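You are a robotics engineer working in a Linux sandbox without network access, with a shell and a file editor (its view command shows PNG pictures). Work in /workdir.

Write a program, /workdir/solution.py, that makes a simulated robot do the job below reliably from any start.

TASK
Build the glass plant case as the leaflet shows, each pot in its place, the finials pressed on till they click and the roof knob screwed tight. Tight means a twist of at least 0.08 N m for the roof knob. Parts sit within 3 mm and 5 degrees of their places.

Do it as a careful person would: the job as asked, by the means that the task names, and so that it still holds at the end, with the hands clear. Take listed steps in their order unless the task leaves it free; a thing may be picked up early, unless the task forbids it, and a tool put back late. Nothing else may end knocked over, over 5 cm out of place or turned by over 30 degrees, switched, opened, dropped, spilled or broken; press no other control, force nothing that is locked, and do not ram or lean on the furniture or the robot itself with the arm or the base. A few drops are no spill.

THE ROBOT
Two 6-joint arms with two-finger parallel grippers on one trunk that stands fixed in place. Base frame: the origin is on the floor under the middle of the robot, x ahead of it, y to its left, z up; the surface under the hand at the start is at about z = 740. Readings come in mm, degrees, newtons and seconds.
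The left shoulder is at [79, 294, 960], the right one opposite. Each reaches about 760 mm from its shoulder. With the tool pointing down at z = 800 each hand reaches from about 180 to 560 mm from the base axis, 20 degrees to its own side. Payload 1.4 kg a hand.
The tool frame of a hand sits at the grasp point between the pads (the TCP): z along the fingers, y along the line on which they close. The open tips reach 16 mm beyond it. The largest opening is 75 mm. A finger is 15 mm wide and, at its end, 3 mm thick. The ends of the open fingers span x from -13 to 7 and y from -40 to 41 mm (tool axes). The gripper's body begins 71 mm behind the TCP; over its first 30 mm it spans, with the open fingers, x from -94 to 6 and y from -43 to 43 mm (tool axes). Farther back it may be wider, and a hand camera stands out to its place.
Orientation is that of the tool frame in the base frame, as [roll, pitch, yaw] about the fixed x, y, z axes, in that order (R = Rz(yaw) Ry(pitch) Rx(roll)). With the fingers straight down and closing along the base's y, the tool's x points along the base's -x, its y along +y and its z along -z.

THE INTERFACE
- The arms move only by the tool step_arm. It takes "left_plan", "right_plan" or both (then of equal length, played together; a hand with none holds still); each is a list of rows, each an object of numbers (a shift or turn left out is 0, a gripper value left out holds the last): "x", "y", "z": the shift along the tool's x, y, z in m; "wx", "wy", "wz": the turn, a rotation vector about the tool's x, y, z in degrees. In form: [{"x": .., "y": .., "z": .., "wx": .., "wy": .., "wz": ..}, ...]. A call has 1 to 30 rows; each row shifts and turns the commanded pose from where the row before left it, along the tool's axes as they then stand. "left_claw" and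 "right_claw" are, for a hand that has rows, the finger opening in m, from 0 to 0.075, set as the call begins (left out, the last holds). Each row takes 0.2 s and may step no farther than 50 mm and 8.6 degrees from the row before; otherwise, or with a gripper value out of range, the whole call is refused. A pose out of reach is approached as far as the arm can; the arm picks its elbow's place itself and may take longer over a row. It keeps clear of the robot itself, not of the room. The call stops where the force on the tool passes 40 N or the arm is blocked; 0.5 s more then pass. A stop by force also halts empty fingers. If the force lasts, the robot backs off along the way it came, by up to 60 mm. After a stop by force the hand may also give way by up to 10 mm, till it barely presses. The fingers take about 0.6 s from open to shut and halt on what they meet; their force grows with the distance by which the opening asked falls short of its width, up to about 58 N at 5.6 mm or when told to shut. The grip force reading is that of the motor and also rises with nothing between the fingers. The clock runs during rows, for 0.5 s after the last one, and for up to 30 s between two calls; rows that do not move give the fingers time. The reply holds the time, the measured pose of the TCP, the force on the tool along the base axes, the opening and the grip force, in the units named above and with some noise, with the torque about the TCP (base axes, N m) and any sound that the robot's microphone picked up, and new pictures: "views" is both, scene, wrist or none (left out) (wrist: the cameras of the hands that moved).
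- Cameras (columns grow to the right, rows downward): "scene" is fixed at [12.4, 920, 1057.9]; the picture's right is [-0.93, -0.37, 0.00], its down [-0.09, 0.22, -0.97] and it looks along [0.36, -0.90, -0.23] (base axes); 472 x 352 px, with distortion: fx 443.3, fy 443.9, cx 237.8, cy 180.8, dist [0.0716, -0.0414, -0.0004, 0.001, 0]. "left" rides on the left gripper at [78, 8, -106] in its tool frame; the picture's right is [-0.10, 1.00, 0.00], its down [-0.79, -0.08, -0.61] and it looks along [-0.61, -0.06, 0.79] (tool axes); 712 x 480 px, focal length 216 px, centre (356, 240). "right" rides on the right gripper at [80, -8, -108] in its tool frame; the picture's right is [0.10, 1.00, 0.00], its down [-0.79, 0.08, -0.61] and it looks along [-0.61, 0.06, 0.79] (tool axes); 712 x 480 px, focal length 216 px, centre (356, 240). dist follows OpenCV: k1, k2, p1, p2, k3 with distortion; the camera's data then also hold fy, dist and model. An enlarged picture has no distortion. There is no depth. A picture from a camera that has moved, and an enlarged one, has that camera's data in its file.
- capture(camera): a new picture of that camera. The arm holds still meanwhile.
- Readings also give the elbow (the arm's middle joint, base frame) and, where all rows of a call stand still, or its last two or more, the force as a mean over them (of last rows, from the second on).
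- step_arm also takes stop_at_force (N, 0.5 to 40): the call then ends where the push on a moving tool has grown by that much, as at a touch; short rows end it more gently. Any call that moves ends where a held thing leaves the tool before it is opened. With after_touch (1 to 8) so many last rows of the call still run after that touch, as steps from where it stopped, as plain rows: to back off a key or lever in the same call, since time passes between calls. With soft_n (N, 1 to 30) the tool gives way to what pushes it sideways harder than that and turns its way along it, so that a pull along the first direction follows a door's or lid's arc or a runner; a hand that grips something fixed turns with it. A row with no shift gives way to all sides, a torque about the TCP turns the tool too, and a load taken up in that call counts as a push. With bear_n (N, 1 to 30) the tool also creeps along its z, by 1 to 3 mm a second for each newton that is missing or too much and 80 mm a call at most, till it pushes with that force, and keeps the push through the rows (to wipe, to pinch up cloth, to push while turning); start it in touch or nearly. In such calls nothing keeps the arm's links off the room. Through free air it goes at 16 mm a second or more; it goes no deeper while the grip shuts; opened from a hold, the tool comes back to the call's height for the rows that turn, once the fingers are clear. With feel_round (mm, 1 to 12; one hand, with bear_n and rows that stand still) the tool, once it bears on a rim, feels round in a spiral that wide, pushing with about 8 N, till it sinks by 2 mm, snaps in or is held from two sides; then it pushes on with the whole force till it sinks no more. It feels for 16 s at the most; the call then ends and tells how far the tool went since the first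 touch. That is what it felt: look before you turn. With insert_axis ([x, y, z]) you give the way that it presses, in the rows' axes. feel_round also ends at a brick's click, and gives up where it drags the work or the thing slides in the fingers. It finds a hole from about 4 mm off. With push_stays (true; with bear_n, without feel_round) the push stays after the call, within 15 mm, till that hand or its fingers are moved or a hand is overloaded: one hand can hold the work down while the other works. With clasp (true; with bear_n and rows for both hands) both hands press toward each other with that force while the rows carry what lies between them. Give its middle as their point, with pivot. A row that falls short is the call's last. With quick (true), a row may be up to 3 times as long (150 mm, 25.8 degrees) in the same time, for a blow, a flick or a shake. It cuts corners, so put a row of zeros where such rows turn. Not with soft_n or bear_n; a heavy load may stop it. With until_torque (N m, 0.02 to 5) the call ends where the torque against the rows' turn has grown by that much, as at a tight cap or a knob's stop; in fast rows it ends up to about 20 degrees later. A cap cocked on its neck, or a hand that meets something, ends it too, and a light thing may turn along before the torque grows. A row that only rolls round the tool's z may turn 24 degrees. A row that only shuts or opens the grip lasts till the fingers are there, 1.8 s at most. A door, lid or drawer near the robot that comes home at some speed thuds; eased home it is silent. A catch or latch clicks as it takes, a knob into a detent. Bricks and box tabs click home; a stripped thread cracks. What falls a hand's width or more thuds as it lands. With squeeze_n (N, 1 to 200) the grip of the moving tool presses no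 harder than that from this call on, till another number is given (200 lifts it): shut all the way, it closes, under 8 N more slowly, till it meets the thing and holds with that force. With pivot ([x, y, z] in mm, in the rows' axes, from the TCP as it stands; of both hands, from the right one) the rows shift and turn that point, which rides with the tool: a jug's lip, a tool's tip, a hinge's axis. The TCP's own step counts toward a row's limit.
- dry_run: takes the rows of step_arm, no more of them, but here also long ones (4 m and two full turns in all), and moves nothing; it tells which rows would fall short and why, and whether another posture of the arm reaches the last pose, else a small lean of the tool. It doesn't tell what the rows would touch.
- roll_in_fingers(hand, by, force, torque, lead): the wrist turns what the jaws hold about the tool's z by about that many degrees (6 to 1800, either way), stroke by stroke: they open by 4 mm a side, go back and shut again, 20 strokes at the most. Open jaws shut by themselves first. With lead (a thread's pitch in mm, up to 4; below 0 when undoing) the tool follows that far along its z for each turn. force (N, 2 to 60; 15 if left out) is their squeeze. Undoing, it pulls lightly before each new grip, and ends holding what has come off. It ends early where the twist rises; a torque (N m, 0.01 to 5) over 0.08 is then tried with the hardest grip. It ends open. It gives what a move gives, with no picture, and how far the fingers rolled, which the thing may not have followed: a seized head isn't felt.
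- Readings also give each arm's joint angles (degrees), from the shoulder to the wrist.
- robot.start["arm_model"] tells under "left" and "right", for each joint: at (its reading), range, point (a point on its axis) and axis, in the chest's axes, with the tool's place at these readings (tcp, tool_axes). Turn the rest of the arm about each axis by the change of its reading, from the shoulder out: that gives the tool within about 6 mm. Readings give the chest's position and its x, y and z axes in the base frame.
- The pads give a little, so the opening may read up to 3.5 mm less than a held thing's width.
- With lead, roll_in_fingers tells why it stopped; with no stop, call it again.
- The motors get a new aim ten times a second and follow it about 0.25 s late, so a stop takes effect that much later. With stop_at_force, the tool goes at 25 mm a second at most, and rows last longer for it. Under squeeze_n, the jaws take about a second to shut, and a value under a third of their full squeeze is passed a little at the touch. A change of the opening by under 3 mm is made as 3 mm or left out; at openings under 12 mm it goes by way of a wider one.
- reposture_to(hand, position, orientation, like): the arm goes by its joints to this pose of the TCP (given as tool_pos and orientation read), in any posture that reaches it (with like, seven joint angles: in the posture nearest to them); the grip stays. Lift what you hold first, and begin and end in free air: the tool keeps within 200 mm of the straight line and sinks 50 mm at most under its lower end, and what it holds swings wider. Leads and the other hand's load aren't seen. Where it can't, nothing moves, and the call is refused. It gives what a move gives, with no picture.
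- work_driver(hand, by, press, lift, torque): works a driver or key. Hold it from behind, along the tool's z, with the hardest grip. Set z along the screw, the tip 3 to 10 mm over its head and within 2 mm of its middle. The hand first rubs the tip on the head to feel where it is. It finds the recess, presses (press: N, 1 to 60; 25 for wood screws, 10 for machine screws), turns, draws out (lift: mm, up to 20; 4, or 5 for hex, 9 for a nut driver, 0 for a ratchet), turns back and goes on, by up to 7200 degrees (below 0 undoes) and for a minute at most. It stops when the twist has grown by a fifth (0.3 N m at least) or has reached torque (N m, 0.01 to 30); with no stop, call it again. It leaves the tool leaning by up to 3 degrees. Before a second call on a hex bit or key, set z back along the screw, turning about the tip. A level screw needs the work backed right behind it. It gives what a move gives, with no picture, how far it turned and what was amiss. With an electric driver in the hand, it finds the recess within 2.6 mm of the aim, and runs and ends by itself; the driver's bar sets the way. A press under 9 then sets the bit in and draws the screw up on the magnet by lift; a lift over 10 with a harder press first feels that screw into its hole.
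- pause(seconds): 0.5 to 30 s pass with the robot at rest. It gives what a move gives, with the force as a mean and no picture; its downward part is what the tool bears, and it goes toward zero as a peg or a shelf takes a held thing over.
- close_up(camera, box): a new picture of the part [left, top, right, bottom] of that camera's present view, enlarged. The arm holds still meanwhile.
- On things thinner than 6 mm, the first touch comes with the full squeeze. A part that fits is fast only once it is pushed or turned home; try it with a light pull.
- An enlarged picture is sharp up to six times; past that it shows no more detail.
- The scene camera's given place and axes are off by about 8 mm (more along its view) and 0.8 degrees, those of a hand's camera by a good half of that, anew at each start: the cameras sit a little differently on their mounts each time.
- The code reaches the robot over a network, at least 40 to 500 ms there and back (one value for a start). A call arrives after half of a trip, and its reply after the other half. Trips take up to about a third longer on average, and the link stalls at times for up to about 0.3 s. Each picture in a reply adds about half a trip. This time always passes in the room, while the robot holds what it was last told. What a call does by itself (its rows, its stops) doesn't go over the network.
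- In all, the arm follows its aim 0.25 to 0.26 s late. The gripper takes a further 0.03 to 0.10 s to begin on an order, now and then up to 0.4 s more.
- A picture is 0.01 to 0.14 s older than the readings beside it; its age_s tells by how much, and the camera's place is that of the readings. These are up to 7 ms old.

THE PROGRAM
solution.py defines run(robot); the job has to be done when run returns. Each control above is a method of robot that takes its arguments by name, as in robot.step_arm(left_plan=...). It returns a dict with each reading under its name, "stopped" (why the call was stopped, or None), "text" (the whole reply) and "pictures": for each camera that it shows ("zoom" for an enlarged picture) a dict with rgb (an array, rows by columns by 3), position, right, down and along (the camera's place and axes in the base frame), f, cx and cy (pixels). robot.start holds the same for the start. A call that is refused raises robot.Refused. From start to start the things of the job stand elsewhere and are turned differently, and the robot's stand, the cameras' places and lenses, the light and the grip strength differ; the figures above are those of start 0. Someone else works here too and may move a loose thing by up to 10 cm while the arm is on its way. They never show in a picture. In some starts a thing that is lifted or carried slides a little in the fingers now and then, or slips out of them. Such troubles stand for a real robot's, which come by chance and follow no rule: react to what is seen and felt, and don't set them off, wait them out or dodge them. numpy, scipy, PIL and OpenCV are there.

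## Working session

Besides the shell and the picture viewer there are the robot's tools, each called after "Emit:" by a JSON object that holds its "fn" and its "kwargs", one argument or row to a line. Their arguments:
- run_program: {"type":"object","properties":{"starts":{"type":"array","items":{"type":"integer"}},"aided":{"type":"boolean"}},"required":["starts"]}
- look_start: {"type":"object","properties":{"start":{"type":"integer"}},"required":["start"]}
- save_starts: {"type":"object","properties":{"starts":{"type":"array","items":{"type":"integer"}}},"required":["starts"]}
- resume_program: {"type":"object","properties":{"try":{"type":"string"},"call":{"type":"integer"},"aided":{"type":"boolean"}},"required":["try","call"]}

Start 0 reads:
clock: 0.0
left_tool_pos: [335.1, 209.3, 961.6]
left_orientation: [179.7, 0.0, 179.9]
left_ft_force: [0.1, -0.4, 0.3]
left_ft_torque: [0.0, -0.01, -0.01]
left_width: 74.9
left_gripper_force: 0.0
left_joint angles: [16.0, 13.2, 0.0, 93.9, 72.9, 90.3, 15.9]
left_elbow: [136.9, 278.0, 1217.0]
right_tool_pos: [277.7, -440.8, 960.7]
right_orientation: [-179.6, -0.1, 179.8]
right_ft_force: [0.2, -0.2, 0.4]
right_ft_torque: [0.0, 0.03, -0.01]
right_width: 74.9
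right_gripper_force: 0.0
right_joint angles: [-28.1, 5.5, 0.0, 103.2, 71.1, 90.4, -27.9]
right_elbow: [99.9, -320.9, 1223.0]
chest position: [-0.0, -0.1, 959.9]
chest axes: [[1.0, 0.0, 0.0], [0.0, 1.0, 0.0], [0.0, 0.0, 1.0]]
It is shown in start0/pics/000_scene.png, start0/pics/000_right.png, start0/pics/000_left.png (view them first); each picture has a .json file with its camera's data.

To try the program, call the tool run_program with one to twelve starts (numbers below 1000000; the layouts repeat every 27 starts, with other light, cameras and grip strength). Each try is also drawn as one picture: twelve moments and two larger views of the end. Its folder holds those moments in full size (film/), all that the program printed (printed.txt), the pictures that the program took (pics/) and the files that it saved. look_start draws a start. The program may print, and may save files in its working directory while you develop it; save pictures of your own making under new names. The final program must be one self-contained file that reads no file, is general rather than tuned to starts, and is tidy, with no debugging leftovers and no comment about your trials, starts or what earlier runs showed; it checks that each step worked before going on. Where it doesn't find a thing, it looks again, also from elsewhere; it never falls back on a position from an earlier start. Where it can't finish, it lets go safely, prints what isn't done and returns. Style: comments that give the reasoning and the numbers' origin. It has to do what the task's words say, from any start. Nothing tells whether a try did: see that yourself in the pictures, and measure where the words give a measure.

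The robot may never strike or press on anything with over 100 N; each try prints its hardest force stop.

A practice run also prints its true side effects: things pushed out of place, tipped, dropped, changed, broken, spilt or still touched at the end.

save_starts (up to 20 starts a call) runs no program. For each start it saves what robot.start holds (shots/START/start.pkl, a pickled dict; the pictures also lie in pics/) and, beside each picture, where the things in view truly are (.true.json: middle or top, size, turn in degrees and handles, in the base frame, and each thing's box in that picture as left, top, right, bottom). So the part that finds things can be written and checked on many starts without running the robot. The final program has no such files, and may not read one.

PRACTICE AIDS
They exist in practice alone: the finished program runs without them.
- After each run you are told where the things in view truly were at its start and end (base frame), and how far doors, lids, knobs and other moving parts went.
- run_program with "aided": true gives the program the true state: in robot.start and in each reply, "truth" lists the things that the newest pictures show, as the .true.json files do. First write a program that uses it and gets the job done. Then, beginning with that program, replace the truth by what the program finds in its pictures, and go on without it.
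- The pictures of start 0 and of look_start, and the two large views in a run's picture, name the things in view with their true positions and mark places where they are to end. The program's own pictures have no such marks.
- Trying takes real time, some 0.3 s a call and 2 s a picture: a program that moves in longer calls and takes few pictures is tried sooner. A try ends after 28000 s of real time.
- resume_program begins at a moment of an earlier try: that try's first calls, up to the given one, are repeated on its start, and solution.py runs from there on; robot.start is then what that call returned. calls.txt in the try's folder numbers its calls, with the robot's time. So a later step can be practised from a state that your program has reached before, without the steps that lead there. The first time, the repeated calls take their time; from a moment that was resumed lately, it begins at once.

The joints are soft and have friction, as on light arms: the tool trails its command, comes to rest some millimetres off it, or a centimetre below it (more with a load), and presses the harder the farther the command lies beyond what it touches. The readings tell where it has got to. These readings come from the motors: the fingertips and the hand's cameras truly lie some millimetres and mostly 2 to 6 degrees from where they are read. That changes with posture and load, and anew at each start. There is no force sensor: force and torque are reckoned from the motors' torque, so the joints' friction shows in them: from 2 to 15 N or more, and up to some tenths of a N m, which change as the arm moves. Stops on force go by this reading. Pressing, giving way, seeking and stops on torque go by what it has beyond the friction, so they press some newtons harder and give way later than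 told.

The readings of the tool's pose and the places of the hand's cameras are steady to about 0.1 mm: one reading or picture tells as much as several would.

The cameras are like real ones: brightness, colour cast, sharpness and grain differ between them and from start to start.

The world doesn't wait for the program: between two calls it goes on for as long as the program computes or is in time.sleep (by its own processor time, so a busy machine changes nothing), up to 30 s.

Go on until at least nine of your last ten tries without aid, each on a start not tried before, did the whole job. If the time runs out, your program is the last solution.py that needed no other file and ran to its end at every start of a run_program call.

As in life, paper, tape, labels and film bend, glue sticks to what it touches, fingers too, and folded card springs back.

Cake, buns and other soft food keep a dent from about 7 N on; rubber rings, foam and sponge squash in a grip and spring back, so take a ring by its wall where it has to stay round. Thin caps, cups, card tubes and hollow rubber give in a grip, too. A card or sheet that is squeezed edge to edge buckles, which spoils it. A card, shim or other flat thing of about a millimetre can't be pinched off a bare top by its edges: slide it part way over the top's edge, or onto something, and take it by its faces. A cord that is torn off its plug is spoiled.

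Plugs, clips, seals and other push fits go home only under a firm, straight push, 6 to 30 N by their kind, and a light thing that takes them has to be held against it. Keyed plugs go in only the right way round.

```bash
cd /workdir; ls -laR . | head -50; for f in start0/pics/*.json; do echo $f; cat $f; echo; done; nproc; free -g; python3 -V; pip list 2>/dev/null
```

```text
.:
total 16
drwxr-xr-x  4 agent agent 4096 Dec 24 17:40 .
drwxr-xr-x 22 root  root  4096 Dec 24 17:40 ..
drwxr-xr-x  2 agent agent 4096 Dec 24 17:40 pics
drwxr-xr-x  3 agent agent 4096 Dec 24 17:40 start0

./pics:
total 8
drwxr-xr-x 2 agent agent 4096 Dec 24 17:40 .
drwxr-xr-x 4 agent agent 4096 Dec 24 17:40 ..

./start0:
total 12
drwxr-xr-x 3 agent agent 4096 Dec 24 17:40 .
drwxr-xr-x 4 agent agent 4096 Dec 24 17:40 ..
drwxr-xr-x 2 agent agent 4096 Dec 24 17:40 pics

./start0/pics:
total 1196
drwxr-xr-x 2 agent agent   4096 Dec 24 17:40 .
drwxr-xr-x 3 agent agent   4096 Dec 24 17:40 ..
-rw-r--r-- 1 agent agent    195 Jan  1  1970 000_left.json
-rw-r--r-- 1 agent agent 469352 Jan  1  1970 000_left.png
-rw-r--r-- 1 agent agent    198 Jan  1  1970 000_right.json
-rw-r--r-- 1 agent agent 467431 Jan  1  1970 000_right.png
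-rw-r--r-- 1 agent agent    273 Jan  1  1970 000_scene.json
-rw-r--r-- 1 agent agent 260271 Jan  1  1970 000_scene.png
start0/pics/000_left.json
{"position": [257.2, 216.9, 1067.4], "right": [0.0997, 0.9951, 0.0039], "down": [0.7866, -0.0813, 0.612], "along": [0.6094, -0.058, -0.7907], "f": 216.1, "cx": 356.0, "cy": 240.0, "age_s": 0.049}
start0/pics/000_right.json
{"position": [197.2, -446.0, 1068.7], "right": [-0.0939, 0.9956, -0.0074], "down": [0.7878, 0.0788, 0.6109], "along": [0.6088, 0.0516, -0.7916], "f": 216.1, "cx": 356.0, "cy": 240.0, "age_s": 0.043}
start0/pics/000_scene.json
{"position": [12.4, 920.0, 1057.9], "right": [-0.9299, -0.3679, 0.0], "down": [-0.0864, 0.2184, -0.972], "along": [0.3576, -0.9039, -0.2349], "f": 443.3, "cx": 237.8, "cy": 180.8, "fy": 443.9, "dist": [0.0716, -0.0414, -0.0004, 0.001, 0], "model": "radial", "age_s": 0.081}
2
               total        used        free      shared  buff/cache   available
Mem:               3           0           3           0           0           3
Swap:              0           0           0
Python 3.13.15
```

View /workdir/start0/pics/000_scene.png

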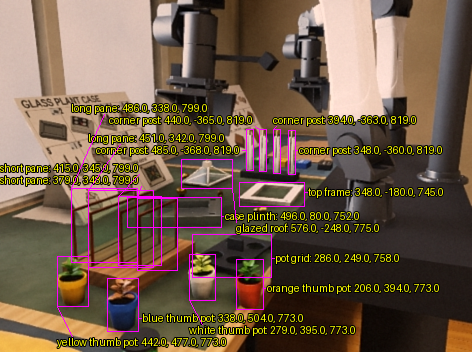

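View /workdir/start0/pics/000_right.png

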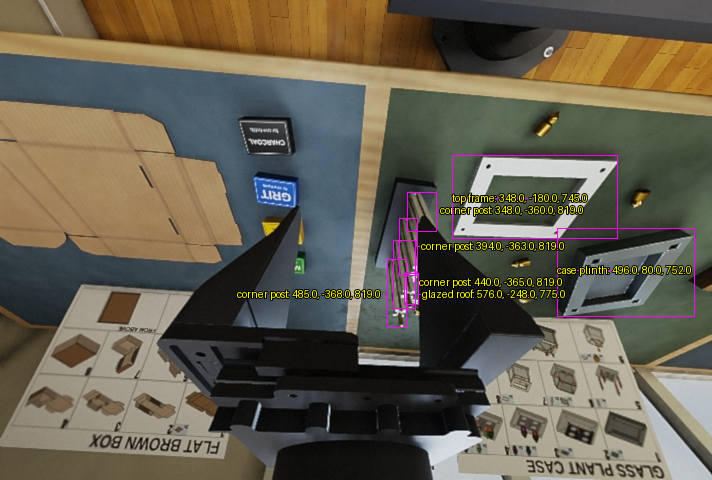

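View /workdir/start0/pics/000_left.png

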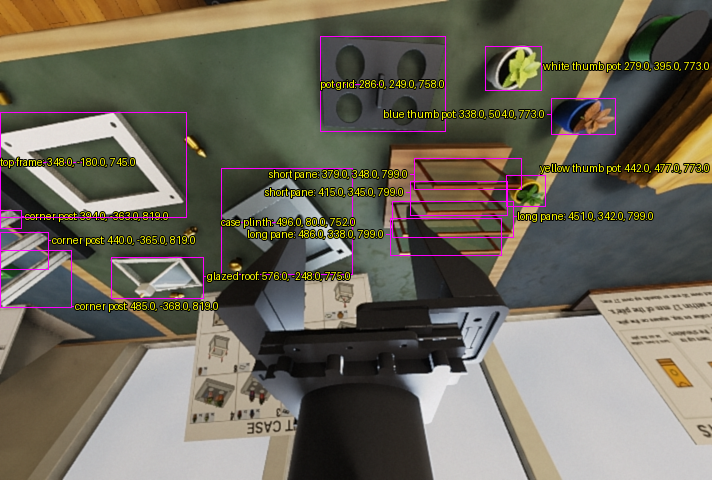

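Emit:
{"fn": "save_starts", "kwargs": {
  "starts": [0,1,2,3,4,5,6,7,8,9,10,11,12,13,14,15,16,17,18,19]
}}

```text
shots/0: start.pkl, pics/000_scene.true.json, pics/000_right.true.json, pics/000_left.true.json
shots/1: start.pkl, pics/000_scene.true.json, pics/000_right.true.json, pics/000_left.true.json
shots/2: start.pkl, pics/000_scene.true.json, pics/000_right.true.json, pics/000_left.true.json
shots/3: start.pkl, pics/000_scene.true.json, pics/000_right.true.json, pics/000_left.true.json
shots/4: start.pkl, pics/000_scene.true.json, pics/000_right.true.json, pics/000_left.true.json
shots/5: start.pkl, pics/000_scene.true.json, pics/000_right.true.json, pics/000_left.true.json
shots/6: start.pkl, pics/000_scene.true.json, pics/000_right.true.json, pics/000_left.true.json
shots/7: start.pkl, pics/000_scene.true.json, pics/000_right.true.json, pics/000_left.true.json
shots/8: start.pkl, pics/000_scene.true.json, pics/000_right.true.json, pics/000_left.true.json
shots/9: start.pkl, pics/000_scene.true.json, pics/000_right.true.json, pics/000_left.true.json
shots/10: start.pkl, pics/000_scene.true.json, pics/000_right.true.json, pics/000_left.true.json
shots/11: start.pkl, pics/000_scene.true.json, pics/000_right.true.json, pics/000_left.true.json
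shots/12: start.pkl, pics/000_scene.true.json, pics/000_right.true.json, pics/000_left.true.json
shots/13: start.pkl, pics/000_scene.true.json, pics/000_right.true.json, pics/000_left.true.json
shots/14: start.pkl, pics/000_scene.true.json, pics/000_right.true.json, pics/000_left.true.json
shots/15: start.pkl, pics/000_scene.true.json, pics/000_right.true.json, pics/000_left.true.json
shots/16: start.pkl, pics/000_scene.true.json, pics/000_right.true.json, pics/000_left.true.json
shots/17: start.pkl, pics/000_scene.true.json, pics/000_right.true.json, pics/000_left.true.json
shots/18: start.pkl, pics/000_scene.true.json, pics/000_right.true.json, pics/000_left.true.json
shots/19: start.pkl, pics/000_scene.true.json, pics/000_right.true.json, pics/000_left.true.json
```

Emit:
{"fn": "save_starts", "kwargs": {
  "starts": [20,21,22,23,24,25,26,27,28,54]
}}

```text
shots/20: start.pkl, pics/000_scene.true.json, pics/000_right.true.json, pics/000_left.true.json
shots/21: start.pkl, pics/000_scene.true.json, pics/000_right.true.json, pics/000_left.true.json
shots/22: start.pkl, pics/000_scene.true.json, pics/000_right.true.json, pics/000_left.true.json
shots/23: start.pkl, pics/000_scene.true.json, pics/000_right.true.json, pics/000_left.true.json
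shots/24: start.pkl, pics/000_scene.true.json, pics/000_right.true.json, pics/000_left.true.json
shots/25: start.pkl, pics/000_scene.true.json, pics/000_right.true.json, pics/000_left.true.json
shots/26: start.pkl, pics/000_scene.true.json, pics/000_right.true.json, pics/000_left.true.json
shots/27: start.pkl, pics/000_scene.true.json, pics/000_right.true.json, pics/000_left.true.json
shots/28: start.pkl, pics/000_scene.true.json, pics/000_right.true.json, pics/000_left.true.json
shots/54: start.pkl, pics/000_scene.true.json, pics/000_right.true.json, pics/000_left.true.json
```

```bash
cd /workdir; ls shots/0 shots/0/pics; for f in shots/0/pics/*.true.json; do echo $f; python3 -c "
import json,sys
d=json.load(open('$f'))
for t in (d if isinstance(d,list) else [d]): print(t)
"; done; python3 -c "
import pickle
d=pickle.load(open('shots/0/start.pkl','rb'))
for k,v in d.items():
    if k=='pictures':
        for c,p in v.items(): print(c,{a:(b if a!='rgb' else b.shape) for a,b in p.items()})
    else: print(k,v)
"; python3 -c "
import numpy, scipy, cv2, PIL; print(numpy.__version__, scipy.__version__, cv2.__version__, PIL.__version__)
try:
    import matplotlib; print('mpl')
except Exception as e: print(e)
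"
```

```text
shots/0:
pics
start.pkl

shots/0/pics:
000_left.json
000_left.png
000_left.true.json
000_right.json
000_right.png
000_right.true.json
000_scene.json
000_scene.png
000_scene.true.json
shots/0/pics/000_left.true.json
{'time_s': 0.0, 'things': [{'name': 'case plinth', 'centre': [496.0, 80.0, 752.0], 'size': [196.0, 146.0, 24.0], 'yaw': 24.0, 'tilt': 0, 'foot_top_z': [740.0, 764.0], 'box': [221, 168, 352, 274]}, {'name': 'pot grid', 'centre': [286.0, 249.0, 758.0], 'size': [139.0, 89.0, 36.0], 'yaw': -98.0, 'tilt': 0, 'foot_top_z': [740.0, 776.0], 'box': [320, 36, 445, 131]}, {'name': 'orange thumb pot', 'centre': [206.0, 394.0, 773.0], 'size': [38.0, 38.0, 66.0], 'yaw': 180.0, 'tilt': 0, 'foot_top_z': [740.0, 806.0]}, {'name': 'blue thumb pot', 'centre': [338.0, 504.0, 773.0], 'size': [38.0, 38.0, 66.0], 'yaw': 42.0, 'tilt': 0, 'foot_top_z': [740.0, 806.0], 'box': [551, 98, 615, 134]}, {'name': 'yellow thumb pot', 'centre': [442.0, 477.0, 773.0], 'size': [38.0, 38.0, 66.0], 'yaw': -97.0, 'tilt': 0, 'foot_top_z': [740.0, 806.0], 'box': [506, 175, 545, 206]}, {'name': 'white thumb pot', 'centre': [279.0, 395.0, 773.0], 'size': [38.0, 38.0, 66.0], 'yaw': 50.0, 'tilt': 0, 'foot_top_z': [740.0, 806.0], 'box': [485, 46, 541, 90]}, {'name': 'corner post', 'centre': [348.0, -360.0, 819.0], 'size': [16.0, 16.0, 148.0], 'yaw': -93.0, 'tilt': 0, 'foot_top_z': [745.0, 893.0]}, {'name': 'corner post', 'centre': [394.0, -363.0, 819.0], 'size': [16.0, 16.0, 148.0], 'yaw': -93.0, 'tilt': 0, 'foot_top_z': [745.0, 893.0], 'box': [0, 210, 21, 228]}, {'name': 'corner post', 'centre': [440.0, -365.0, 819.0], 'size': [16.0, 16.0, 148.0], 'yaw': -93.0, 'tilt': 0, 'foot_top_z': [745.0, 893.0], 'box': [0, 232, 48, 269]}, {'name': 'corner post', 'centre': [485.0, -368.0, 819.0], 'size':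 [16.0, 16.0, 148.0], 'yaw': -93.0, 'tilt': 0, 'foot_top_z': [745.0, 893.0], 'box': [0, 250, 71, 307]}, {'name': 'short pane', 'centre': [379.0, 348.0, 799.0], 'size': [101.0, 3.0, 108.0], 'yaw': -95.0, 'tilt': 2, 'foot_top_z': [745.0, 853.0], 'box': [414, 158, 521, 189]}, {'name': 'short pane', 'centre': [415.0, 345.0, 799.0], 'size': [101.0, 3.0, 108.0], 'yaw': -95.0, 'tilt': 2, 'foot_top_z': [745.0, 853.0], 'box': [410, 181, 507, 215]}, {'name': 'long pane', 'centre': [451.0, 342.0, 799.0], 'size': [151.0, 3.0, 108.0], 'yaw': -95.0, 'tilt': 2, 'foot_top_z': [745.0, 853.0], 'box': [392, 201, 513, 237]}, {'name': 'long pane', 'centre': [486.0, 338.0, 799.0], 'size': [151.0, 3.0, 108.0], 'yaw': -95.0, 'tilt': 2, 'foot_top_z': [745.0, 853.0], 'box': [390, 218, 501, 255]}, {'name': 'top frame', 'centre': [348.0, -180.0, 745.0], 'size': [184.0, 134.0, 10.0], 'yaw': -87.0, 'tilt': 0, 'foot_top_z': [740.0, 750.0], 'box': [0, 112, 186, 217]}, {'name': 'glazed roof', 'centre': [576.0, -248.0, 775.0], 'size': [144.0, 94.0, 71.0], 'yaw': 85.0, 'tilt': 0, 'foot_top_z': [740.0, 811.0], 'box': [111, 257, 203, 298]}]}
shots/0/pics/000_right.true.json
{'time_s': 0.0, 'things': [{'name': 'case plinth', 'centre': [496.0, 80.0, 752.0], 'size': [196.0, 146.0, 24.0], 'yaw': 24.0, 'tilt': 0, 'foot_top_z': [740.0, 764.0], 'box': [557, 228, 694, 316]}, {'name': 'pot grid', 'centre': [286.0, 249.0, 758.0], 'size': [139.0, 89.0, 36.0], 'yaw': -98.0, 'tilt': 0, 'foot_top_z': [740.0, 776.0]}, {'name': 'orange thumb pot', 'centre': [206.0, 394.0, 773.0], 'size': [38.0, 38.0, 66.0], 'yaw': 180.0, 'tilt': 0, 'foot_top_z': [740.0, 806.0]}, {'name': 'blue thumb pot', 'centre': [338.0, 504.0, 773.0], 'size': [38.0, 38.0, 66.0], 'yaw': 42.0, 'tilt': 0, 'foot_top_z': [740.0, 806.0]}, {'name': 'yellow thumb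 pot', 'centre': [442.0, 477.0, 773.0], 'size': [38.0, 38.0, 66.0], 'yaw': -97.0, 'tilt': 0, 'foot_top_z': [740.0, 806.0]}, {'name': 'white thumb pot', 'centre': [279.0, 395.0, 773.0], 'size': [38.0, 38.0, 66.0], 'yaw': 50.0, 'tilt': 0, 'foot_top_z': [740.0, 806.0]}, {'name': 'corner post', 'centre': [348.0, -360.0, 819.0], 'size': [16.0, 16.0, 148.0], 'yaw': -93.0, 'tilt': 0, 'foot_top_z': [745.0, 893.0], 'box': [407, 192, 436, 231]}, {'name': 'corner post', 'centre': [394.0, -363.0, 819.0], 'size': [16.0, 16.0, 148.0], 'yaw': -93.0, 'tilt': 0, 'foot_top_z': [745.0, 893.0], 'box': [399, 218, 417, 275]}, {'name': 'corner post', 'centre': [440.0, -365.0, 819.0], 'size': [16.0, 16.0, 148.0], 'yaw': -93.0, 'tilt': 0, 'foot_top_z': [745.0, 893.0], 'box': [393, 240, 415, 308]}, {'name': 'corner post', 'centre': [485.0, -368.0, 819.0], 'size': [16.0, 16.0, 148.0], 'yaw': -93.0, 'tilt': 0, 'foot_top_z': [745.0, 893.0], 'box': [387, 259, 406, 327]}, {'name': 'short pane', 'centre': [379.0, 348.0, 799.0], 'size': [101.0, 3.0, 108.0], 'yaw': -95.0, 'tilt': 2, 'foot_top_z': [745.0, 853.0]}, {'name': 'short pane', 'centre': [415.0, 345.0, 799.0], 'size': [101.0, 3.0, 108.0], 'yaw': -95.0, 'tilt': 2, 'foot_top_z': [745.0, 853.0]}, {'name': 'long pane', 'centre': [451.0, 342.0, 799.0], 'size': [151.0, 3.0, 108.0], 'yaw': -95.0, 'tilt': 2, 'foot_top_z': [745.0, 853.0]}, {'name': 'long pane', 'centre': [486.0, 338.0, 799.0], 'size': [151.0, 3.0, 108.0], 'yaw': -95.0, 'tilt': 2, 'foot_top_z': [745.0, 853.0]}, {'name': 'top frame', 'centre': [348.0, -180.0, 745.0], 'size': [184.0, 134.0, 10.0], 'yaw': -87.0, 'tilt': 0, 'foot_top_z': [740.0, 750.0], 'box': [452, 155, 617, 238]}, {'name': 'glazed roof', 'centre': [576.0, -248.0, 775.0], 'size': [144.0, 94.0, 71.0], 'yaw': 85.0, 'tilt': 0, 'foot_top_z':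 [740.0, 811.0], 'box': [404, 273, 418, 304]}]}
shots/0/pics/000_scene.true.json
{'time_s': 0.0, 'things': [{'name': 'case plinth', 'centre': [496.0, 80.0, 752.0], 'size': [196.0, 146.0, 24.0], 'yaw': 24.0, 'tilt': 0, 'foot_top_z': [740.0, 764.0], 'box': [127, 197, 221, 227]}, {'name': 'pot grid', 'centre': [286.0, 249.0, 758.0], 'size': [139.0, 89.0, 36.0], 'yaw': -98.0, 'tilt': 0, 'foot_top_z': [740.0, 776.0], 'box': [192, 234, 271, 277]}, {'name': 'orange thumb pot', 'centre': [206.0, 394.0, 773.0], 'size': [38.0, 38.0, 66.0], 'yaw': 180.0, 'tilt': 0, 'foot_top_z': [740.0, 806.0], 'box': [236, 259, 263, 309]}, {'name': 'blue thumb pot', 'centre': [338.0, 504.0, 773.0], 'size': [38.0, 38.0, 66.0], 'yaw': 42.0, 'tilt': 0, 'foot_top_z': [740.0, 806.0], 'box': [107, 278, 138, 331]}, {'name': 'yellow thumb pot', 'centre': [442.0, 477.0, 773.0], 'size': [38.0, 38.0, 66.0], 'yaw': -97.0, 'tilt': 0, 'foot_top_z': [740.0, 806.0], 'box': [57, 256, 88, 306]}, {'name': 'white thumb pot', 'centre': [279.0, 395.0, 773.0], 'size': [38.0, 38.0, 66.0], 'yaw': 50.0, 'tilt': 0, 'foot_top_z': [740.0, 806.0], 'box': [189, 254, 215, 300]}, {'name': 'corner post', 'centre': [348.0, -360.0, 819.0], 'size': [16.0, 16.0, 148.0], 'yaw': -93.0, 'tilt': 0, 'foot_top_z': [745.0, 893.0], 'box': [288, 130, 295, 174]}, {'name': 'corner post', 'centre': [394.0, -363.0, 819.0], 'size': [16.0, 16.0, 148.0], 'yaw': -93.0, 'tilt': 0, 'foot_top_z': [745.0, 893.0], 'box': [273, 129, 280, 173]}, {'name': 'corner post', 'centre': [440.0, -365.0, 819.0], 'size': [16.0, 16.0, 148.0], 'yaw': -93.0, 'tilt': 0, 'foot_top_z': [745.0, 893.0], 'box': [259, 129, 266, 171]}, {'name': 'corner post', 'centre': [485.0, -368.0, 819.0], 'size': [16.0, 16.0, 148.0], 'yaw': -93.0, 'tilt': 0, 'foot_top_z': [745.0, 893.0], 'box':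 [246, 129, 253, 170]}, {'name': 'short pane', 'centre': [379.0, 348.0, 799.0], 'size': [101.0, 3.0, 108.0], 'yaw': -95.0, 'tilt': 2, 'foot_top_z': [745.0, 853.0], 'box': [137, 198, 177, 270]}, {'name': 'short pane', 'centre': [415.0, 345.0, 799.0], 'size': [101.0, 3.0, 108.0], 'yaw': -95.0, 'tilt': 2, 'foot_top_z': [745.0, 853.0], 'box': [118, 196, 161, 265]}, {'name': 'long pane', 'centre': [451.0, 342.0, 799.0], 'size': [151.0, 3.0, 108.0], 'yaw': -95.0, 'tilt': 2, 'foot_top_z': [745.0, 853.0], 'box': [88, 190, 153, 267]}, {'name': 'long pane', 'centre': [486.0, 338.0, 799.0], 'size': [151.0, 3.0, 108.0], 'yaw': -95.0, 'tilt': 2, 'foot_top_z': [745.0, 853.0], 'box': [71, 188, 137, 262]}, {'name': 'top frame', 'centre': [348.0, -180.0, 745.0], 'size': [184.0, 134.0, 10.0], 'yaw': -87.0, 'tilt': 0, 'foot_top_z': [740.0, 750.0], 'box': [239, 182, 304, 206]}, {'name': 'glazed roof', 'centre': [576.0, -248.0, 775.0], 'size': [144.0, 94.0, 71.0], 'yaw': 85.0, 'tilt': 0, 'foot_top_z': [740.0, 811.0], 'box': [181, 159, 232, 188]}]}
stopped None
text clock: 0.0
left_tool_pos: [335.1, 209.3, 961.6]
left_orientation: [179.7, 0.0, 179.9]
left_ft_force: [0.1, -0.4, 0.3]
left_ft_torque: [0.0, -0.01, -0.01]
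left_width: 74.9
left_gripper_force: 0.0
left_joint angles: [16.0, 13.2, 0.0, 93.9, 72.9, 90.3, 15.9]
left_elbow: [136.9, 278.0, 1217.0]
right_tool_pos: [277.7, -440.8, 960.7]
right_orientation: [-179.6, -0.1, 179.8]
right_ft_force: [0.2, -0.2, 0.4]
right_ft_torque: [0.0, 0.03, -0.01]
right_width: 74.9
right_gripper_force: 0.0
right_joint angles: [-28.1, 5.5, 0.0, 103.2, 71.1, 90.4, -27.9]
right_elbow: [99.9, -320.9, 1223.0]
chest position: [-0.0, -0.1, 959.9]
chest axes: [[1.0, 0.0, 0.0], [0.0, 1.0, 0.0], [0.0, 0.0, 1.0]]
clock 0.0
left_tool_pos [335.1, 209.3, 961.6]
left_orientation [179.7, 0.0, 179.9]
left_ft_force [0.1, -0.4, 0.3]
left_ft_torque [0.0, -0.01, -0.01]
left_width 74.9
left_gripper_force 0.0
left_joint angles [16.0, 13.2, 0.0, 93.9, 72.9, 90.3, 15.9]
left_elbow [136.9, 278.0, 1217.0]
right_tool_pos [277.7, -440.8, 960.7]
right_orientation [-179.6, -0.1, 179.8]
right_ft_force [0.2, -0.2, 0.4]
right_ft_torque [0.0, 0.03, -0.01]
right_width 74.9
right_gripper_force 0.0
right_joint angles [-28.1, 5.5, 0.0, 103.2, 71.1, 90.4, -27.9]
right_elbow [99.9, -320.9, 1223.0]
chest position [-0.0, -0.1, 959.9]
chest axes [[1.0, 0.0, 0.0], [0.0, 1.0, 0.0], [0.0, 0.0, 1.0]]
scene {'position': array([  12.4,  920. , 1057.9]), 'right': array([-0.9299, -0.3679,  0.    ]), 'down': array([-0.0864,  0.2184, -0.972 ]), 'along': array([ 0.3576, -0.9039, -0.2349]), 'f': 443.3, 'cx': 237.8, 'cy': 180.8, 'fy': 443.9, 'dist': array([ 0.0716, -0.0414, -0.0004,  0.001 ,  0.    ]), 'model': 'radial', 'age_s': 0.081, 'rgb': (352, 472, 3)}
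right {'position': array([ 197.2, -446. , 1068.7]), 'right': array([-0.0939,  0.9956, -0.0074]), 'down': array([0.7878, 0.0788, 0.6109]), 'along': array([ 0.6088,  0.0516, -0.7916]), 'f': 216.1, 'cx': 356.0, 'cy': 240.0, 'age_s': 0.043, 'rgb': (480, 712, 3)}
left {'position': array([ 257.2,  216.9, 1067.4]), 'right': array([0.0997, 0.9951, 0.0039]), 'down': array([ 0.7866, -0.0813,  0.612 ]), 'along': array([ 0.6094, -0.058 , -0.7907]), 'f': 216.1, 'cx': 356.0, 'cy': 240.0, 'age_s': 0.049, 'rgb': (480, 712, 3)}
arm_model {'left': {'at': [15.99, 13.25, 0.0, 93.95, 72.88, 90.25, 15.89], 'range': [[-148.0, 173.0], [-88.0, 118.0], [0.0, 0.0], [2.0, 175.0], [-88.0, 88.0], [2.0, 178.0], [-118.0, 118.0]], 'point': [[60.0, 300.0, -40.9], [79.2, 294.5, 0.0], [79.2, 294.5, 0.0], [137.4, 277.8, 257.0], [379.4, 208.4, 241.9], [417.3, 197.6, 167.8], [379.3, 208.7, 132.6]], 'axis': [[0.0, 0.0, -1.0], [0.2755, 0.9613, 0.0], [0.0, 0.0, 0.0], [0.2755, 0.9613, 0.0], [0.2755, 0.9613, 0.0], [0.9613, -0.2755, -0.0013], [0.0, -0.0045, 1.0]], 'slides': [False, False, False, False, False, False, False], 'tcp': [335.3, 209.3, 1.6], 'tool_axes': [[-1.0, 0.0018, 0.0], [0.0018, 1.0, 0.0045], [0.0, 0.0045, -1.0]]}, 'right': {'at': [-28.07, 5.5, 0.0, 103.24, 71.12, 90.38, -27.91], 'range': [[-148.0, 173.0], [-88.0, 118.0], [0.0, 0.0], [2.0, 175.0], [-88.0, 88.0], [2.0, 178.0], [-118.0, 118.0]], 'point': [[60.0, -300.0, -40.9], [77.7, -309.4, 0.0], [77.7, -309.4, 0.0], [100.0, -321.3, 262.8], [321.7, -439.5, 240.9], [356.7, -458.2, 167.0], [321.8, -439.9, 131.6]], 'axis': [[0.0, 0.0, 1.0], [0.4706, 0.8824, 0.0], [0.0, 0.0, 0.0], [0.4706, 0.8824, 0.0], [0.4706, 0.8824, 0.0], [-0.8824, 0.4706, -0.0023], [-0.0011, -0.007, -1.0]], 'slides': [False, False, False, False, False, False, False], 'tcp': [277.7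, -440.7, 0.6], 'tool_axes': [[-1.0, 0.0029, 0.0011], [0.0029, 1.0, -0.007], [-0.0011, -0.007, -1.0]]}}
2.3.5 1.16.1 4.12.0 12.3.0
No module named 'matplotlib'
```

```bash
cd /workdir; python3 -c "
import json
for s in list(range(29))+[54]:
    d=json.load(open(f'shots/{s}/pics/000_scene.true.json'))
    allt={}
    print('---',s)
    o=[]
    for t in d['things']:
        o.append(f\"{t['name'].replace(' thumb pot','').replace('corner ','')} {[int(v) for v in t['centre']]} {int(t['yaw'])}\")
    print('; '.join(o))
"
python3 -c "
import cv2,numpy as np
ims=[cv2.imread(f'shots/{s}/pics/000_scene.png') for s in range(12)]
print([i.shape for i in ims])
ims=[cv2.resize(i,(472,352)) for i in ims]
cv2.imwrite('pics/m1.png',np.vstack([np.hstack(ims[i*4:i*4+4]) for i in range(3)]))
"
```

```text
--- 0
case plinth [496, 80, 752] 24; pot grid [286, 249, 758] -98; orange [206, 394, 773] 180; blue [338, 504, 773] 42; yellow [442, 477, 773] -97; white [279, 395, 773] 50; post [348, -360, 819] -93; post [394, -363, 819] -93; post [440, -365, 819] -93; post [485, -368, 819] -93; short pane [379, 348, 799] -95; short pane [415, 345, 799] -95; long pane [451, 342, 799] -95; long pane [486, 338, 799] -95; top frame [348, -180, 745] -87; glazed roof [576, -248, 775] 85
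--- 1
case plinth [476, 82, 752] -86; pot grid [374, 292, 758] 84; orange [317, 131, 773] 7; blue [462, 464, 773] 61; yellow [280, 257, 773] 53; white [355, 420, 773] -143; post [438, -280, 819] -113; post [480, -297, 819] -113; post [523, -315, 819] -113; post [565, -333, 819] -113; short pane [491, 303, 799] -73; short pane [526, 314, 799] -73; long pane [560, 324, 799] -73; long pane [594, 335, 799] -73; top frame [372, -128, 745] -90; glazed roof [568, -125, 775] 88
--- 2
case plinth [437, 200, 752] -90; pot grid [346, 400, 758] -54; orange [488, 594, 773] -161; blue [360, 608, 773] -65; yellow [306, 146, 773] -19; white [347, 537, 773] 36; post [559, -174, 819] -97; post [605, -180, 819] -97; post [651, -186, 819] -97; post [696, -192, 819] -97; short pane [510, 401, 799] -75; short pane [544, 410, 799] -75; long pane [579, 419, 799] -75; long pane [614, 429, 799] -75; top frame [373, -6, 745] -179; glazed roof [561, -19, 775] -116
--- 3
case plinth [337, 0, 752] -90; pot grid [256, 202, 758] 117; orange [266, 353, 773] -4; blue [333, 416, 773] -17; yellow [218, 415, 773] -28; white [439, 394, 773] 33; post [454, -349, 819] -102; post [499, -358, 819] -102; post [544, -368, 819] -102; post [589, -377, 819] -102; short pane [401, 241, 799] -96; short pane [437, 237, 799] -96; long pane [473, 234, 799] -96; long pane [509, 230, 799] -96; top frame [266, -230, 745] -94; glazed roof [432, -225, 775] -90
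--- 4
case plinth [537, 69, 752] -41; pot grid [377, 344, 758] 21; orange [645, 505, 773] 19; blue [361, 463, 773] -173; yellow [324, 181, 773] 20; white [429, 549, 773] -4; post [456, -308, 819] -94; post [501, -312, 819] -94; post [547, -315, 819] -94; post [593, -318, 819] -94; short pane [531, 361, 799] -96; short pane [566, 358, 799] -96; long pane [602, 354, 799] -96; long pane [638, 350, 799] -96; top frame [324, -92, 745] -94; glazed roof [523, -139, 775] 2
--- 5
case plinth [475, 198, 752] -102; pot grid [326, 422, 758] -81; orange [294, 140, 773] 170; blue [420, 555, 773] 156; yellow [432, 439, 773] -100; white [523, 571, 773] 126; post [372, -199, 819] -124; post [410, -225, 819] -124; post [449, -250, 819] -124; post [487, -276, 819] -124; short pane [520, 424, 799] -82; short pane [555, 429, 799] -82; long pane [591, 434, 799] -82; long pane [627, 439, 799] -82; top frame [351, -11, 745] 173; glazed roof [532, -17, 775] -90
--- 6
case plinth [567, 74, 752] 175; pot grid [310, 321, 758] -73; orange [352, 145, 773] 4; blue [418, 161, 773] -50; yellow [455, 579, 773] 8; white [348, 533, 773] 19; post [394, -325, 819] -76; post [439, -314, 819] -76; post [483, -303, 819] -76; post [528, -291, 819] -76; short pane [433, 413, 799] -92; short pane [469, 411, 799] -92; long pane [505, 410, 799] -92; long pane [541, 409, 799] -92; top frame [371, -56, 745] -90; glazed roof [535, -118, 775] -12
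--- 7
case plinth [514, 91, 752] 154; pot grid [388, 336, 758] 29; orange [434, 455, 773] 57; blue [281, 501, 773] 131; yellow [332, 192, 773] -175; white [381, 521, 773] -168; post [347, -317, 819] -100; post [392, -325, 819] -100; post [438, -332, 819] -100; post [483, -340, 819] -100; short pane [541, 363, 799] -90; short pane [577, 363, 799] -90; long pane [613, 363, 799] -90; long pane [649, 363, 799] -90; top frame [385, -169, 745] -93; glazed roof [604, -119, 775] 1
--- 8
case plinth [446, -45, 752] 29; pot grid [229, 85, 758] -54; orange [403, 363, 773] 24; blue [244, 250, 773] -93; yellow [333, 304, 773] 179; white [236, 392, 773] 154; post [355, -482, 819] -87; post [401, -480, 819] -87; post [447, -477, 819] -87; post [493, -475, 819] -87; short pane [405, 191, 799] -96; short pane [441, 187, 799] -96; long pane [477, 184, 799] -96; long pane [513, 180, 799] -96; top frame [274, -323, 745] -83; glazed roof [455, -270, 775] 163
--- 9
case plinth [511, 55, 752] 102; pot grid [400, 341, 758] 89; orange [340, 114, 773] -12; blue [559, 530, 773] -114; yellow [374, 491, 773] 93; white [695, 307, 773] 9; post [505, -331, 819] -86; post [551, -328, 819] -86; post [597, -324, 819] -86; post [642, -320, 819] -86; short pane [505, 274, 799] -77; short pane [540, 282, 799] -77; long pane [575, 290, 799] -77; long pane [610, 299, 799] -77; top frame [495, -184, 745] -9; glazed roof [680, -30, 775] 101
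--- 10
case plinth [351, 90, 752] 172; pot grid [360, 279, 758] 89; orange [262, 314, 773] 158; blue [393, 440, 773] -126; yellow [312, 505, 773] 17; white [271, 390, 773] 20; post [426, -336, 819] -89; post [472, -335, 819] -89; post [518, -335, 819] -89; post [564, -334, 819] -89; short pane [470, 327, 799] -102; short pane [505, 320, 799] -102; long pane [541, 312, 799] -102; long pane [576, 305, 799] -102; top frame [314, -139, 745] -98; glazed roof [489, -174, 775] 116
--- 11
case plinth [296, 63, 752] -63; pot grid [210, 346, 758] 103; orange [326, 366, 773] -33; blue [428, 447, 773] -81; yellow [354, 477, 773] -178; white [256, 478, 773] -42; post [474, -234, 819] -100; post [520, -242, 819] -100; post [565, -251, 819] -100; post [610, -259, 819] -100; short pane [404, 293, 799] -90; short pane [440, 293, 799] -90; long pane [476, 293, 799] -90; long pane [512, 293, 799] -90; top frame [338, -184, 745] 106; glazed roof [516, -20, 775] 70
--- 12
case plinth [518, 95, 752] -36; pot grid [531, 540, 758] 105; orange [349, 275, 773] -55; blue [426, 321, 773] -62; yellow [421, 390, 773] 174; white [372, 498, 773] 0; post [451, -349, 819] -69; post [494, -332, 819] -69; post [537, -316, 819] -69; post [580, -299, 819] -69; short pane [577, 349, 799] -107; short pane [612, 339, 799] -107; long pane [646, 328, 799] -107; long pane [681, 318, 799] -107; top frame [542, -143, 745] 93; glazed roof [755, -252, 775] -38
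--- 13
case plinth [456, 112, 752] -1; pot grid [372, 305, 758] -82; orange [300, 425, 773] 100; blue [496, 382, 773] -92; yellow [311, 116, 773] -12; white [576, 514, 773] 157; post [396, -285, 819] -84; post [442, -281, 819] -84; post [488, -276, 819] -84; post [534, -272, 819] -84; short pane [550, 295, 799] -90; short pane [586, 294, 799] -90; long pane [622, 294, 799] -90; long pane [658, 294, 799] -90; top frame [388, -132, 745] -90; glazed roof [538, -127, 775] 77
--- 14
case plinth [445, 94, 752] -96; pot grid [340, 297, 758] -90; orange [424, 439, 773] -42; blue [410, 542, 773] -173; yellow [514, 515, 773] -34; white [428, 313, 773] 5; post [508, -305, 819] -91; post [554, -305, 819] -91; post [600, -306, 819] -91; post [646, -307, 819] -91; short pane [490, 334, 799] -96; short pane [525, 331, 799] -96; long pane [561, 327, 799] -96; long pane [597, 323, 799] -96; top frame [380, -145, 745] -89; glazed roof [383, -408, 775] -8
--- 15
case plinth [422, -113, 752] -96; pot grid [367, 92, 758] 169; orange [379, 247, 773] 76; blue [411, 385, 773] -116; yellow [432, 306, 773] 84; white [710, 173, 773] -107; post [468, -485, 819] -90; post [514, -485, 819] -90; post [560, -485, 819] -90; post [606, -485, 819] -90; short pane [491, 141, 799] -83; short pane [527, 145, 799] -83; long pane [563, 150, 799] -83; long pane [598, 154, 799] -83; top frame [379, -340, 745] -95; glazed roof [554, -313, 775] 94
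--- 16
case plinth [365, -16, 752] -89; pot grid [243, 233, 758] 50; orange [466, 451, 773] 154; blue [337, 400, 773] 71; yellow [421, 382, 773] -56; white [212, 429, 773] 74; post [276, -426, 819] -76; post [321, -415, 819] -76; post [365, -404, 819] -76; post [410, -393, 819] -76; short pane [363, 202, 799] -95; short pane [399, 199, 799] -95; long pane [435, 196, 799] -95; long pane [471, 193, 799] -95; top frame [271, -243, 745] -90; glazed roof [526, -112, 775] 87
--- 17
case plinth [360, 42, 752] -101; pot grid [264, 245, 758] -87; orange [221, 121, 773] 92; blue [584, 462, 773] 129; yellow [380, 324, 773] 175; white [290, 390, 773] -100; post [465, -279, 819] -87; post [511, -276, 819] -87; post [557, -274, 819] -87; post [603, -272, 819] -87; short pane [446, 328, 799] -95; short pane [482, 325, 799] -95; long pane [518, 321, 799] -95; long pane [553, 318, 799] -95; top frame [345, -227, 745] -91; glazed roof [539, -137, 775] 91
--- 18
case plinth [450, 93, 752] -1; pot grid [309, 262, 758] -172; orange [295, 124, 773] 101; blue [292, 365, 773] -22; yellow [355, 475, 773] 75; white [527, 491, 773] -156; post [322, -319, 819] -97; post [368, -325, 819] -97; post [414, -330, 819] -97; post [459, -336, 819] -97; short pane [433, 301, 799] -95; short pane [469, 298, 799] -95; long pane [505, 294, 799] -95; long pane [541, 291, 799] -95; top frame [324, -104, 745] -98; glazed roof [485, -154, 775] -79
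--- 19
case plinth [376, 65, 752] 69; pot grid [325, 307, 758] 54; orange [484, 446, 773] -93; blue [392, 434, 773] -45; yellow [578, 50, 773] 88; white [203, 398, 773] -136; post [484, -322, 819] -90; post [530, -322, 819] -90; post [576, -322, 819] -90; post [622, -321, 819] -90; short pane [451, 295, 799] -90; short pane [487, 295, 799] -90; long pane [523, 295, 799] -90; long pane [559, 295, 799] -90; top frame [313, -223, 745] -106; glazed roof [499, -189, 775] -87
--- 20
case plinth [357, -69, 752] -168; pot grid [273, 131, 758] -89; orange [190, 199, 773] -98; blue [295, 290, 773] -7; yellow [540, 81, 773] 177; white [382, 428, 773] 46; post [385, -392, 819] -104; post [430, -403, 819] -104; post [474, -414, 819] -104; post [519, -425, 819] -104; short pane [374, 222, 799] -92; short pane [410, 221, 799] -92; long pane [446, 220, 799] -92; long pane [482, 219, 799] -92; top frame [252, -272, 745] -92; glazed roof [474, -257, 775] 11
--- 21
case plinth [516, 116, 752] -174; pot grid [329, 233, 758] -83; orange [305, 455, 773] 23; blue [443, 417, 773] -42; yellow [429, 303, 773] -105; white [680, 407, 773] 42; post [522, -321, 819] -68; post [565, -304, 819] -68; post [607, -286, 819] -68; post [650, -269, 819] -68; short pane [506, 335, 799] -87; short pane [542, 337, 799] -87; long pane [578, 339, 799] -87; long pane [614, 341, 799] -87; top frame [387, -145, 745] 94; glazed roof [580, -73, 775] -140
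--- 22
case plinth [378, 136, 752] -93; pot grid [548, 156, 758] 173; orange [534, 476, 773] -161; blue [255, 208, 773] -119; yellow [355, 491, 773] 7; white [626, 388, 773] 132; post [433, -303, 819] -86; post [478, -300, 819] -86; post [524, -297, 819] -86; post [570, -294, 819] -86; short pane [441, 345, 799] -90; short pane [477, 345, 799] -90; long pane [513, 345, 799] -90; long pane [549, 345, 799] -90; top frame [350, -122, 745] -91; glazed roof [561, -48, 775] -113
--- 23
case plinth [464, -33, 752] 110; pot grid [218, 67, 758] 108; orange [260, 333, 773] -58; blue [285, 413, 773] 4; yellow [560, 301, 773] -37; white [329, 141, 773] 27; post [401, -394, 819] -92; post [447, -396, 819] -92; post [493, -398, 819] -92; post [539, -400, 819] -92; short pane [392, 227, 799] -90; short pane [428, 226, 799] -90; long pane [464, 226, 799] -90; long pane [500, 226, 799] -90; top frame [283, -303, 745] -96; glazed roof [432, -275, 775] -90
--- 24
case plinth [406, 56, 752] -59; pot grid [276, 268, 758] -5; orange [311, 481, 773] -11; blue [268, 378, 773] -60; yellow [469, 498, 773] -80; white [683, 224, 773] 126; post [363, -341, 819] -103; post [408, -351, 819] -103; post [453, -362, 819] -103; post [497, -372, 819] -103; short pane [403, 328, 799] -88; short pane [439, 329, 799] -88; long pane [475, 330, 799] -88; long pane [511, 331, 799] -88; top frame [350, -201, 745] -6; glazed roof [577, -198, 775] 129
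--- 25
case plinth [387, 150, 752] -90; pot grid [300, 430, 758] -115; orange [267, 109, 773] -118; blue [349, 574, 773] -23; yellow [465, 584, 773] -79; white [553, 163, 773] -126; post [396, -203, 819] -91; post [442, -204, 819] -91; post [488, -204, 819] -91; post [534, -204, 819] -91; short pane [443, 391, 799] -89; short pane [479, 392, 799] -89; long pane [515, 392, 799] -89; long pane [551, 393, 799] -89; top frame [314, -75, 745] -1; glazed roof [514, -57, 775] 122
--- 26
case plinth [506, 123, 752] -107; pot grid [326, 381, 758] -101; orange [326, 217, 773] 149; blue [520, 526, 773] -106; yellow [372, 517, 773] 50; white [751, 390, 773] 44; post [495, -191, 819] -87; post [541, -189, 819] -87; post [587, -187, 819] -87; post [632, -185, 819] -87; short pane [447, 349, 799] -77; short pane [482, 357, 799] -77; long pane [517, 365, 799] -77; long pane [552, 374, 799] -77; top frame [375, -103, 745] -89; glazed roof [560, -70, 775] -165
--- 27
case plinth [496, 80, 752] 24; pot grid [286, 249, 758] -98; orange [206, 394, 773] -180; blue [338, 504, 773] 42; yellow [442, 477, 773] -97; white [279, 395, 773] 50; post [348, -360, 819] -93; post [394, -362, 819] -93; post [440, -365, 819] -93; post [486, -368, 819] -93; short pane [379, 348, 799] -95; short pane [415, 345, 799] -95; long pane [450, 342, 799] -95; long pane [486, 338, 799] -95; top frame [348, -180, 745] -87; glazed roof [577, -247, 775] 85
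--- 28
case plinth [476, 82, 752] -86; pot grid [374, 293, 758] 84; orange [317, 131, 773] 7; blue [462, 464, 773] 61; yellow [280, 257, 773] 53; white [355, 420, 773] -143; post [438, -280, 819] -113; post [480, -297, 819] -113; post [523, -315, 819] -113; post [565, -333, 819] -113; short pane [491, 303, 799] -73; short pane [525, 314, 799] -73; long pane [560, 324, 799] -73; long pane [594, 335, 799] -73; top frame [372, -128, 745] -90; glazed roof [569, -125, 775] 88
--- 54
case plinth [496, 80, 752] 24; pot grid [286, 249, 758] -98; orange [206, 394, 773] -180; blue [338, 504, 773] 42; yellow [442, 477, 773] -97; white [279, 395, 773] 50; post [348, -360, 819] -93; post [394, -362, 819] -93; post [440, -365, 819] -93; post [486, -368, 819] -93; short pane [379, 348, 799] -95; short pane [415, 345, 799] -95; long pane [450, 342, 799] -95; long pane [486, 338, 799] -95; top frame [348, -180, 745] -87; glazed roof [577, -247, 775] 85
[(352, 472, 3), (352, 472, 3), (352, 472, 3), (352, 472, 3), (352, 472, 3), (352, 472, 3), (352, 472, 3), (352, 472, 3), (352, 472, 3), (352, 472, 3), (352, 472, 3), (352, 472, 3)]
```

View /workdir/pics/m1.png

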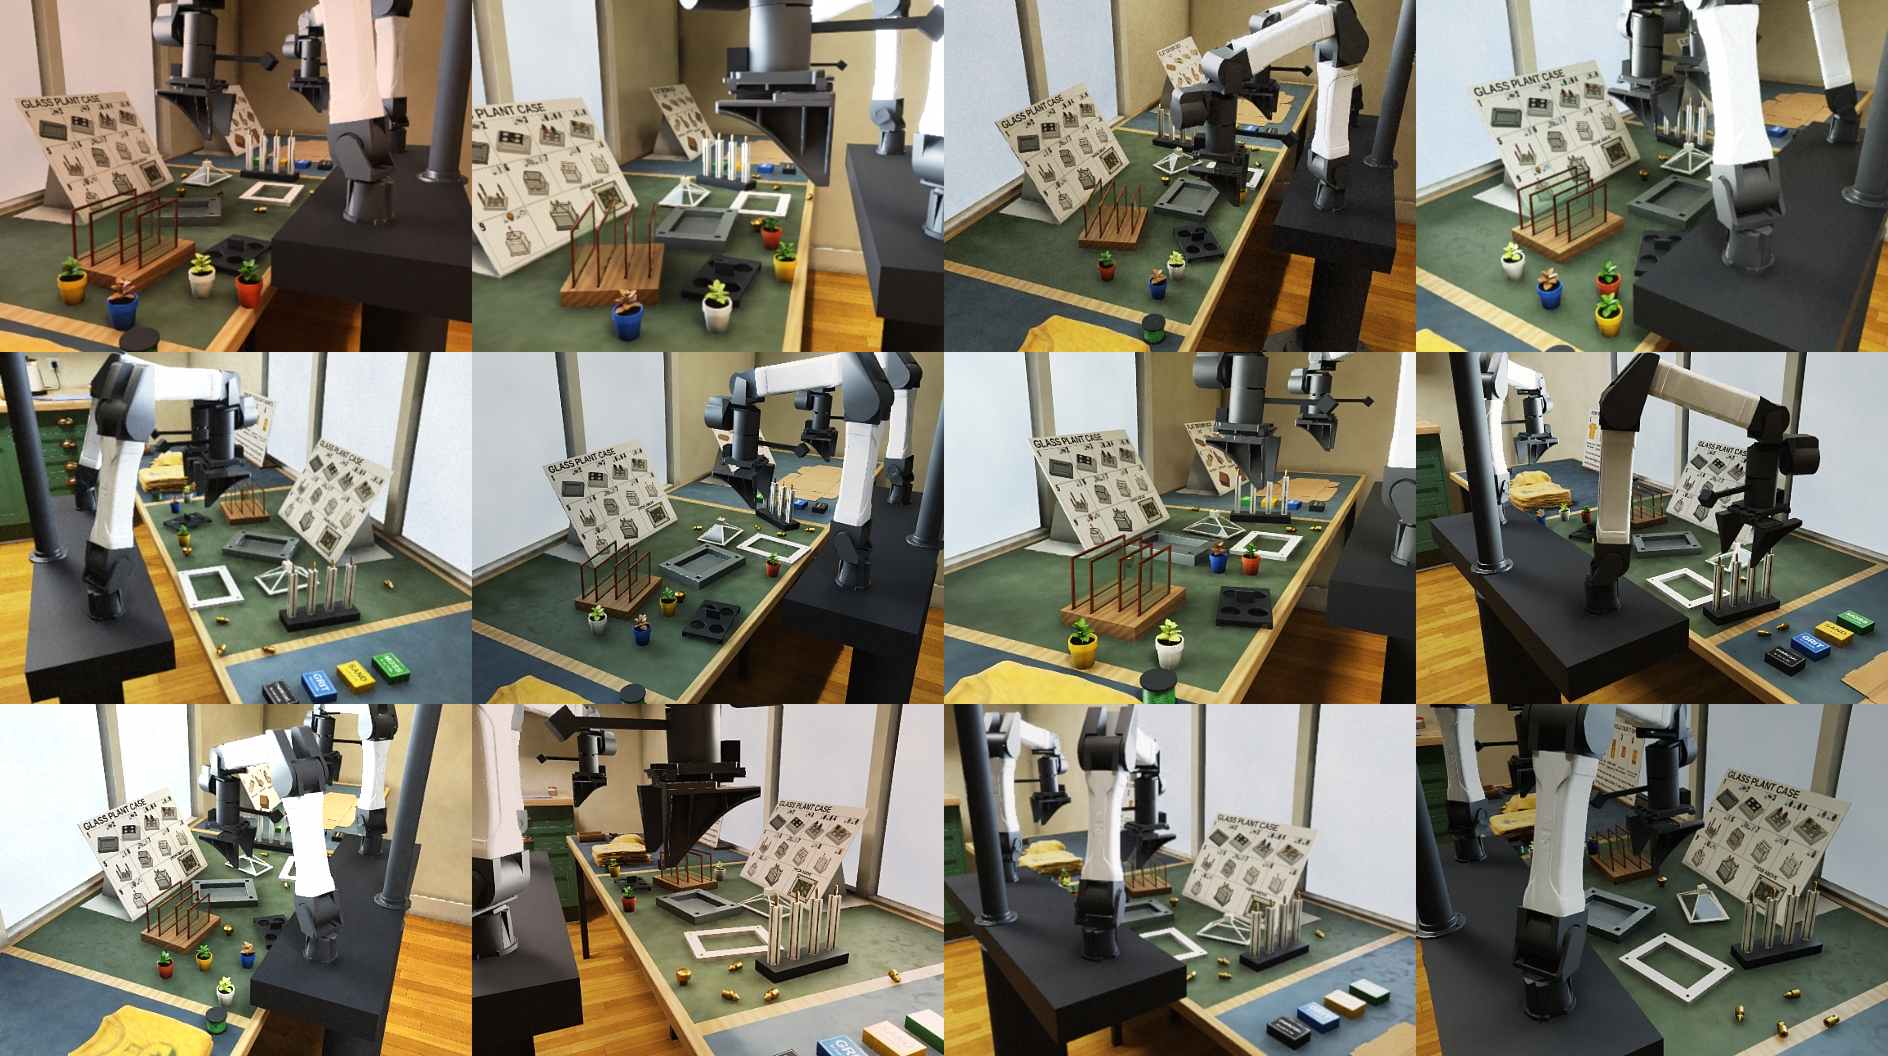

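```bash
cd /workdir; mkdir -p dev; cat > solution.py <<'EOF'
import numpy as np, cv2, pickle, time
def run(robot):
    print(robot.start.keys())
    print(robot.start.get('truth'))
    print([m for m in dir(robot) if not m.startswith('_')])
    def cu(cam,box,name):
        t=time.time()
        r=robot.close_up(camera=cam,box=box)
        p=r['pictures']['zoom']
        print(name,time.time()-t,{k:(v if k!='rgb' else v.shape) for k,v in p.items()}, r['text'])
        cv2.imwrite(name+'.png',p['rgb'][:,:,::-1])
    cu('scene',[60,85,200,225],'z_leaf')
    cu('scene',[65,90,145,160],'z_leaf1')
    cu('scene',[110,90,190,160],'z_leaf2')
    cu('scene',[75,140,155,220],'z_leaf3')
    cu('scene',[120,130,200,210],'z_leaf4')
    cu('scene',[220,160,320,225],'z_plinth')
    cu('scene',[260,100,340,170],'z_posts')
    cu('scene',[60,180,180,280],'z_panes')
EOF
```

```text
(no output)
```

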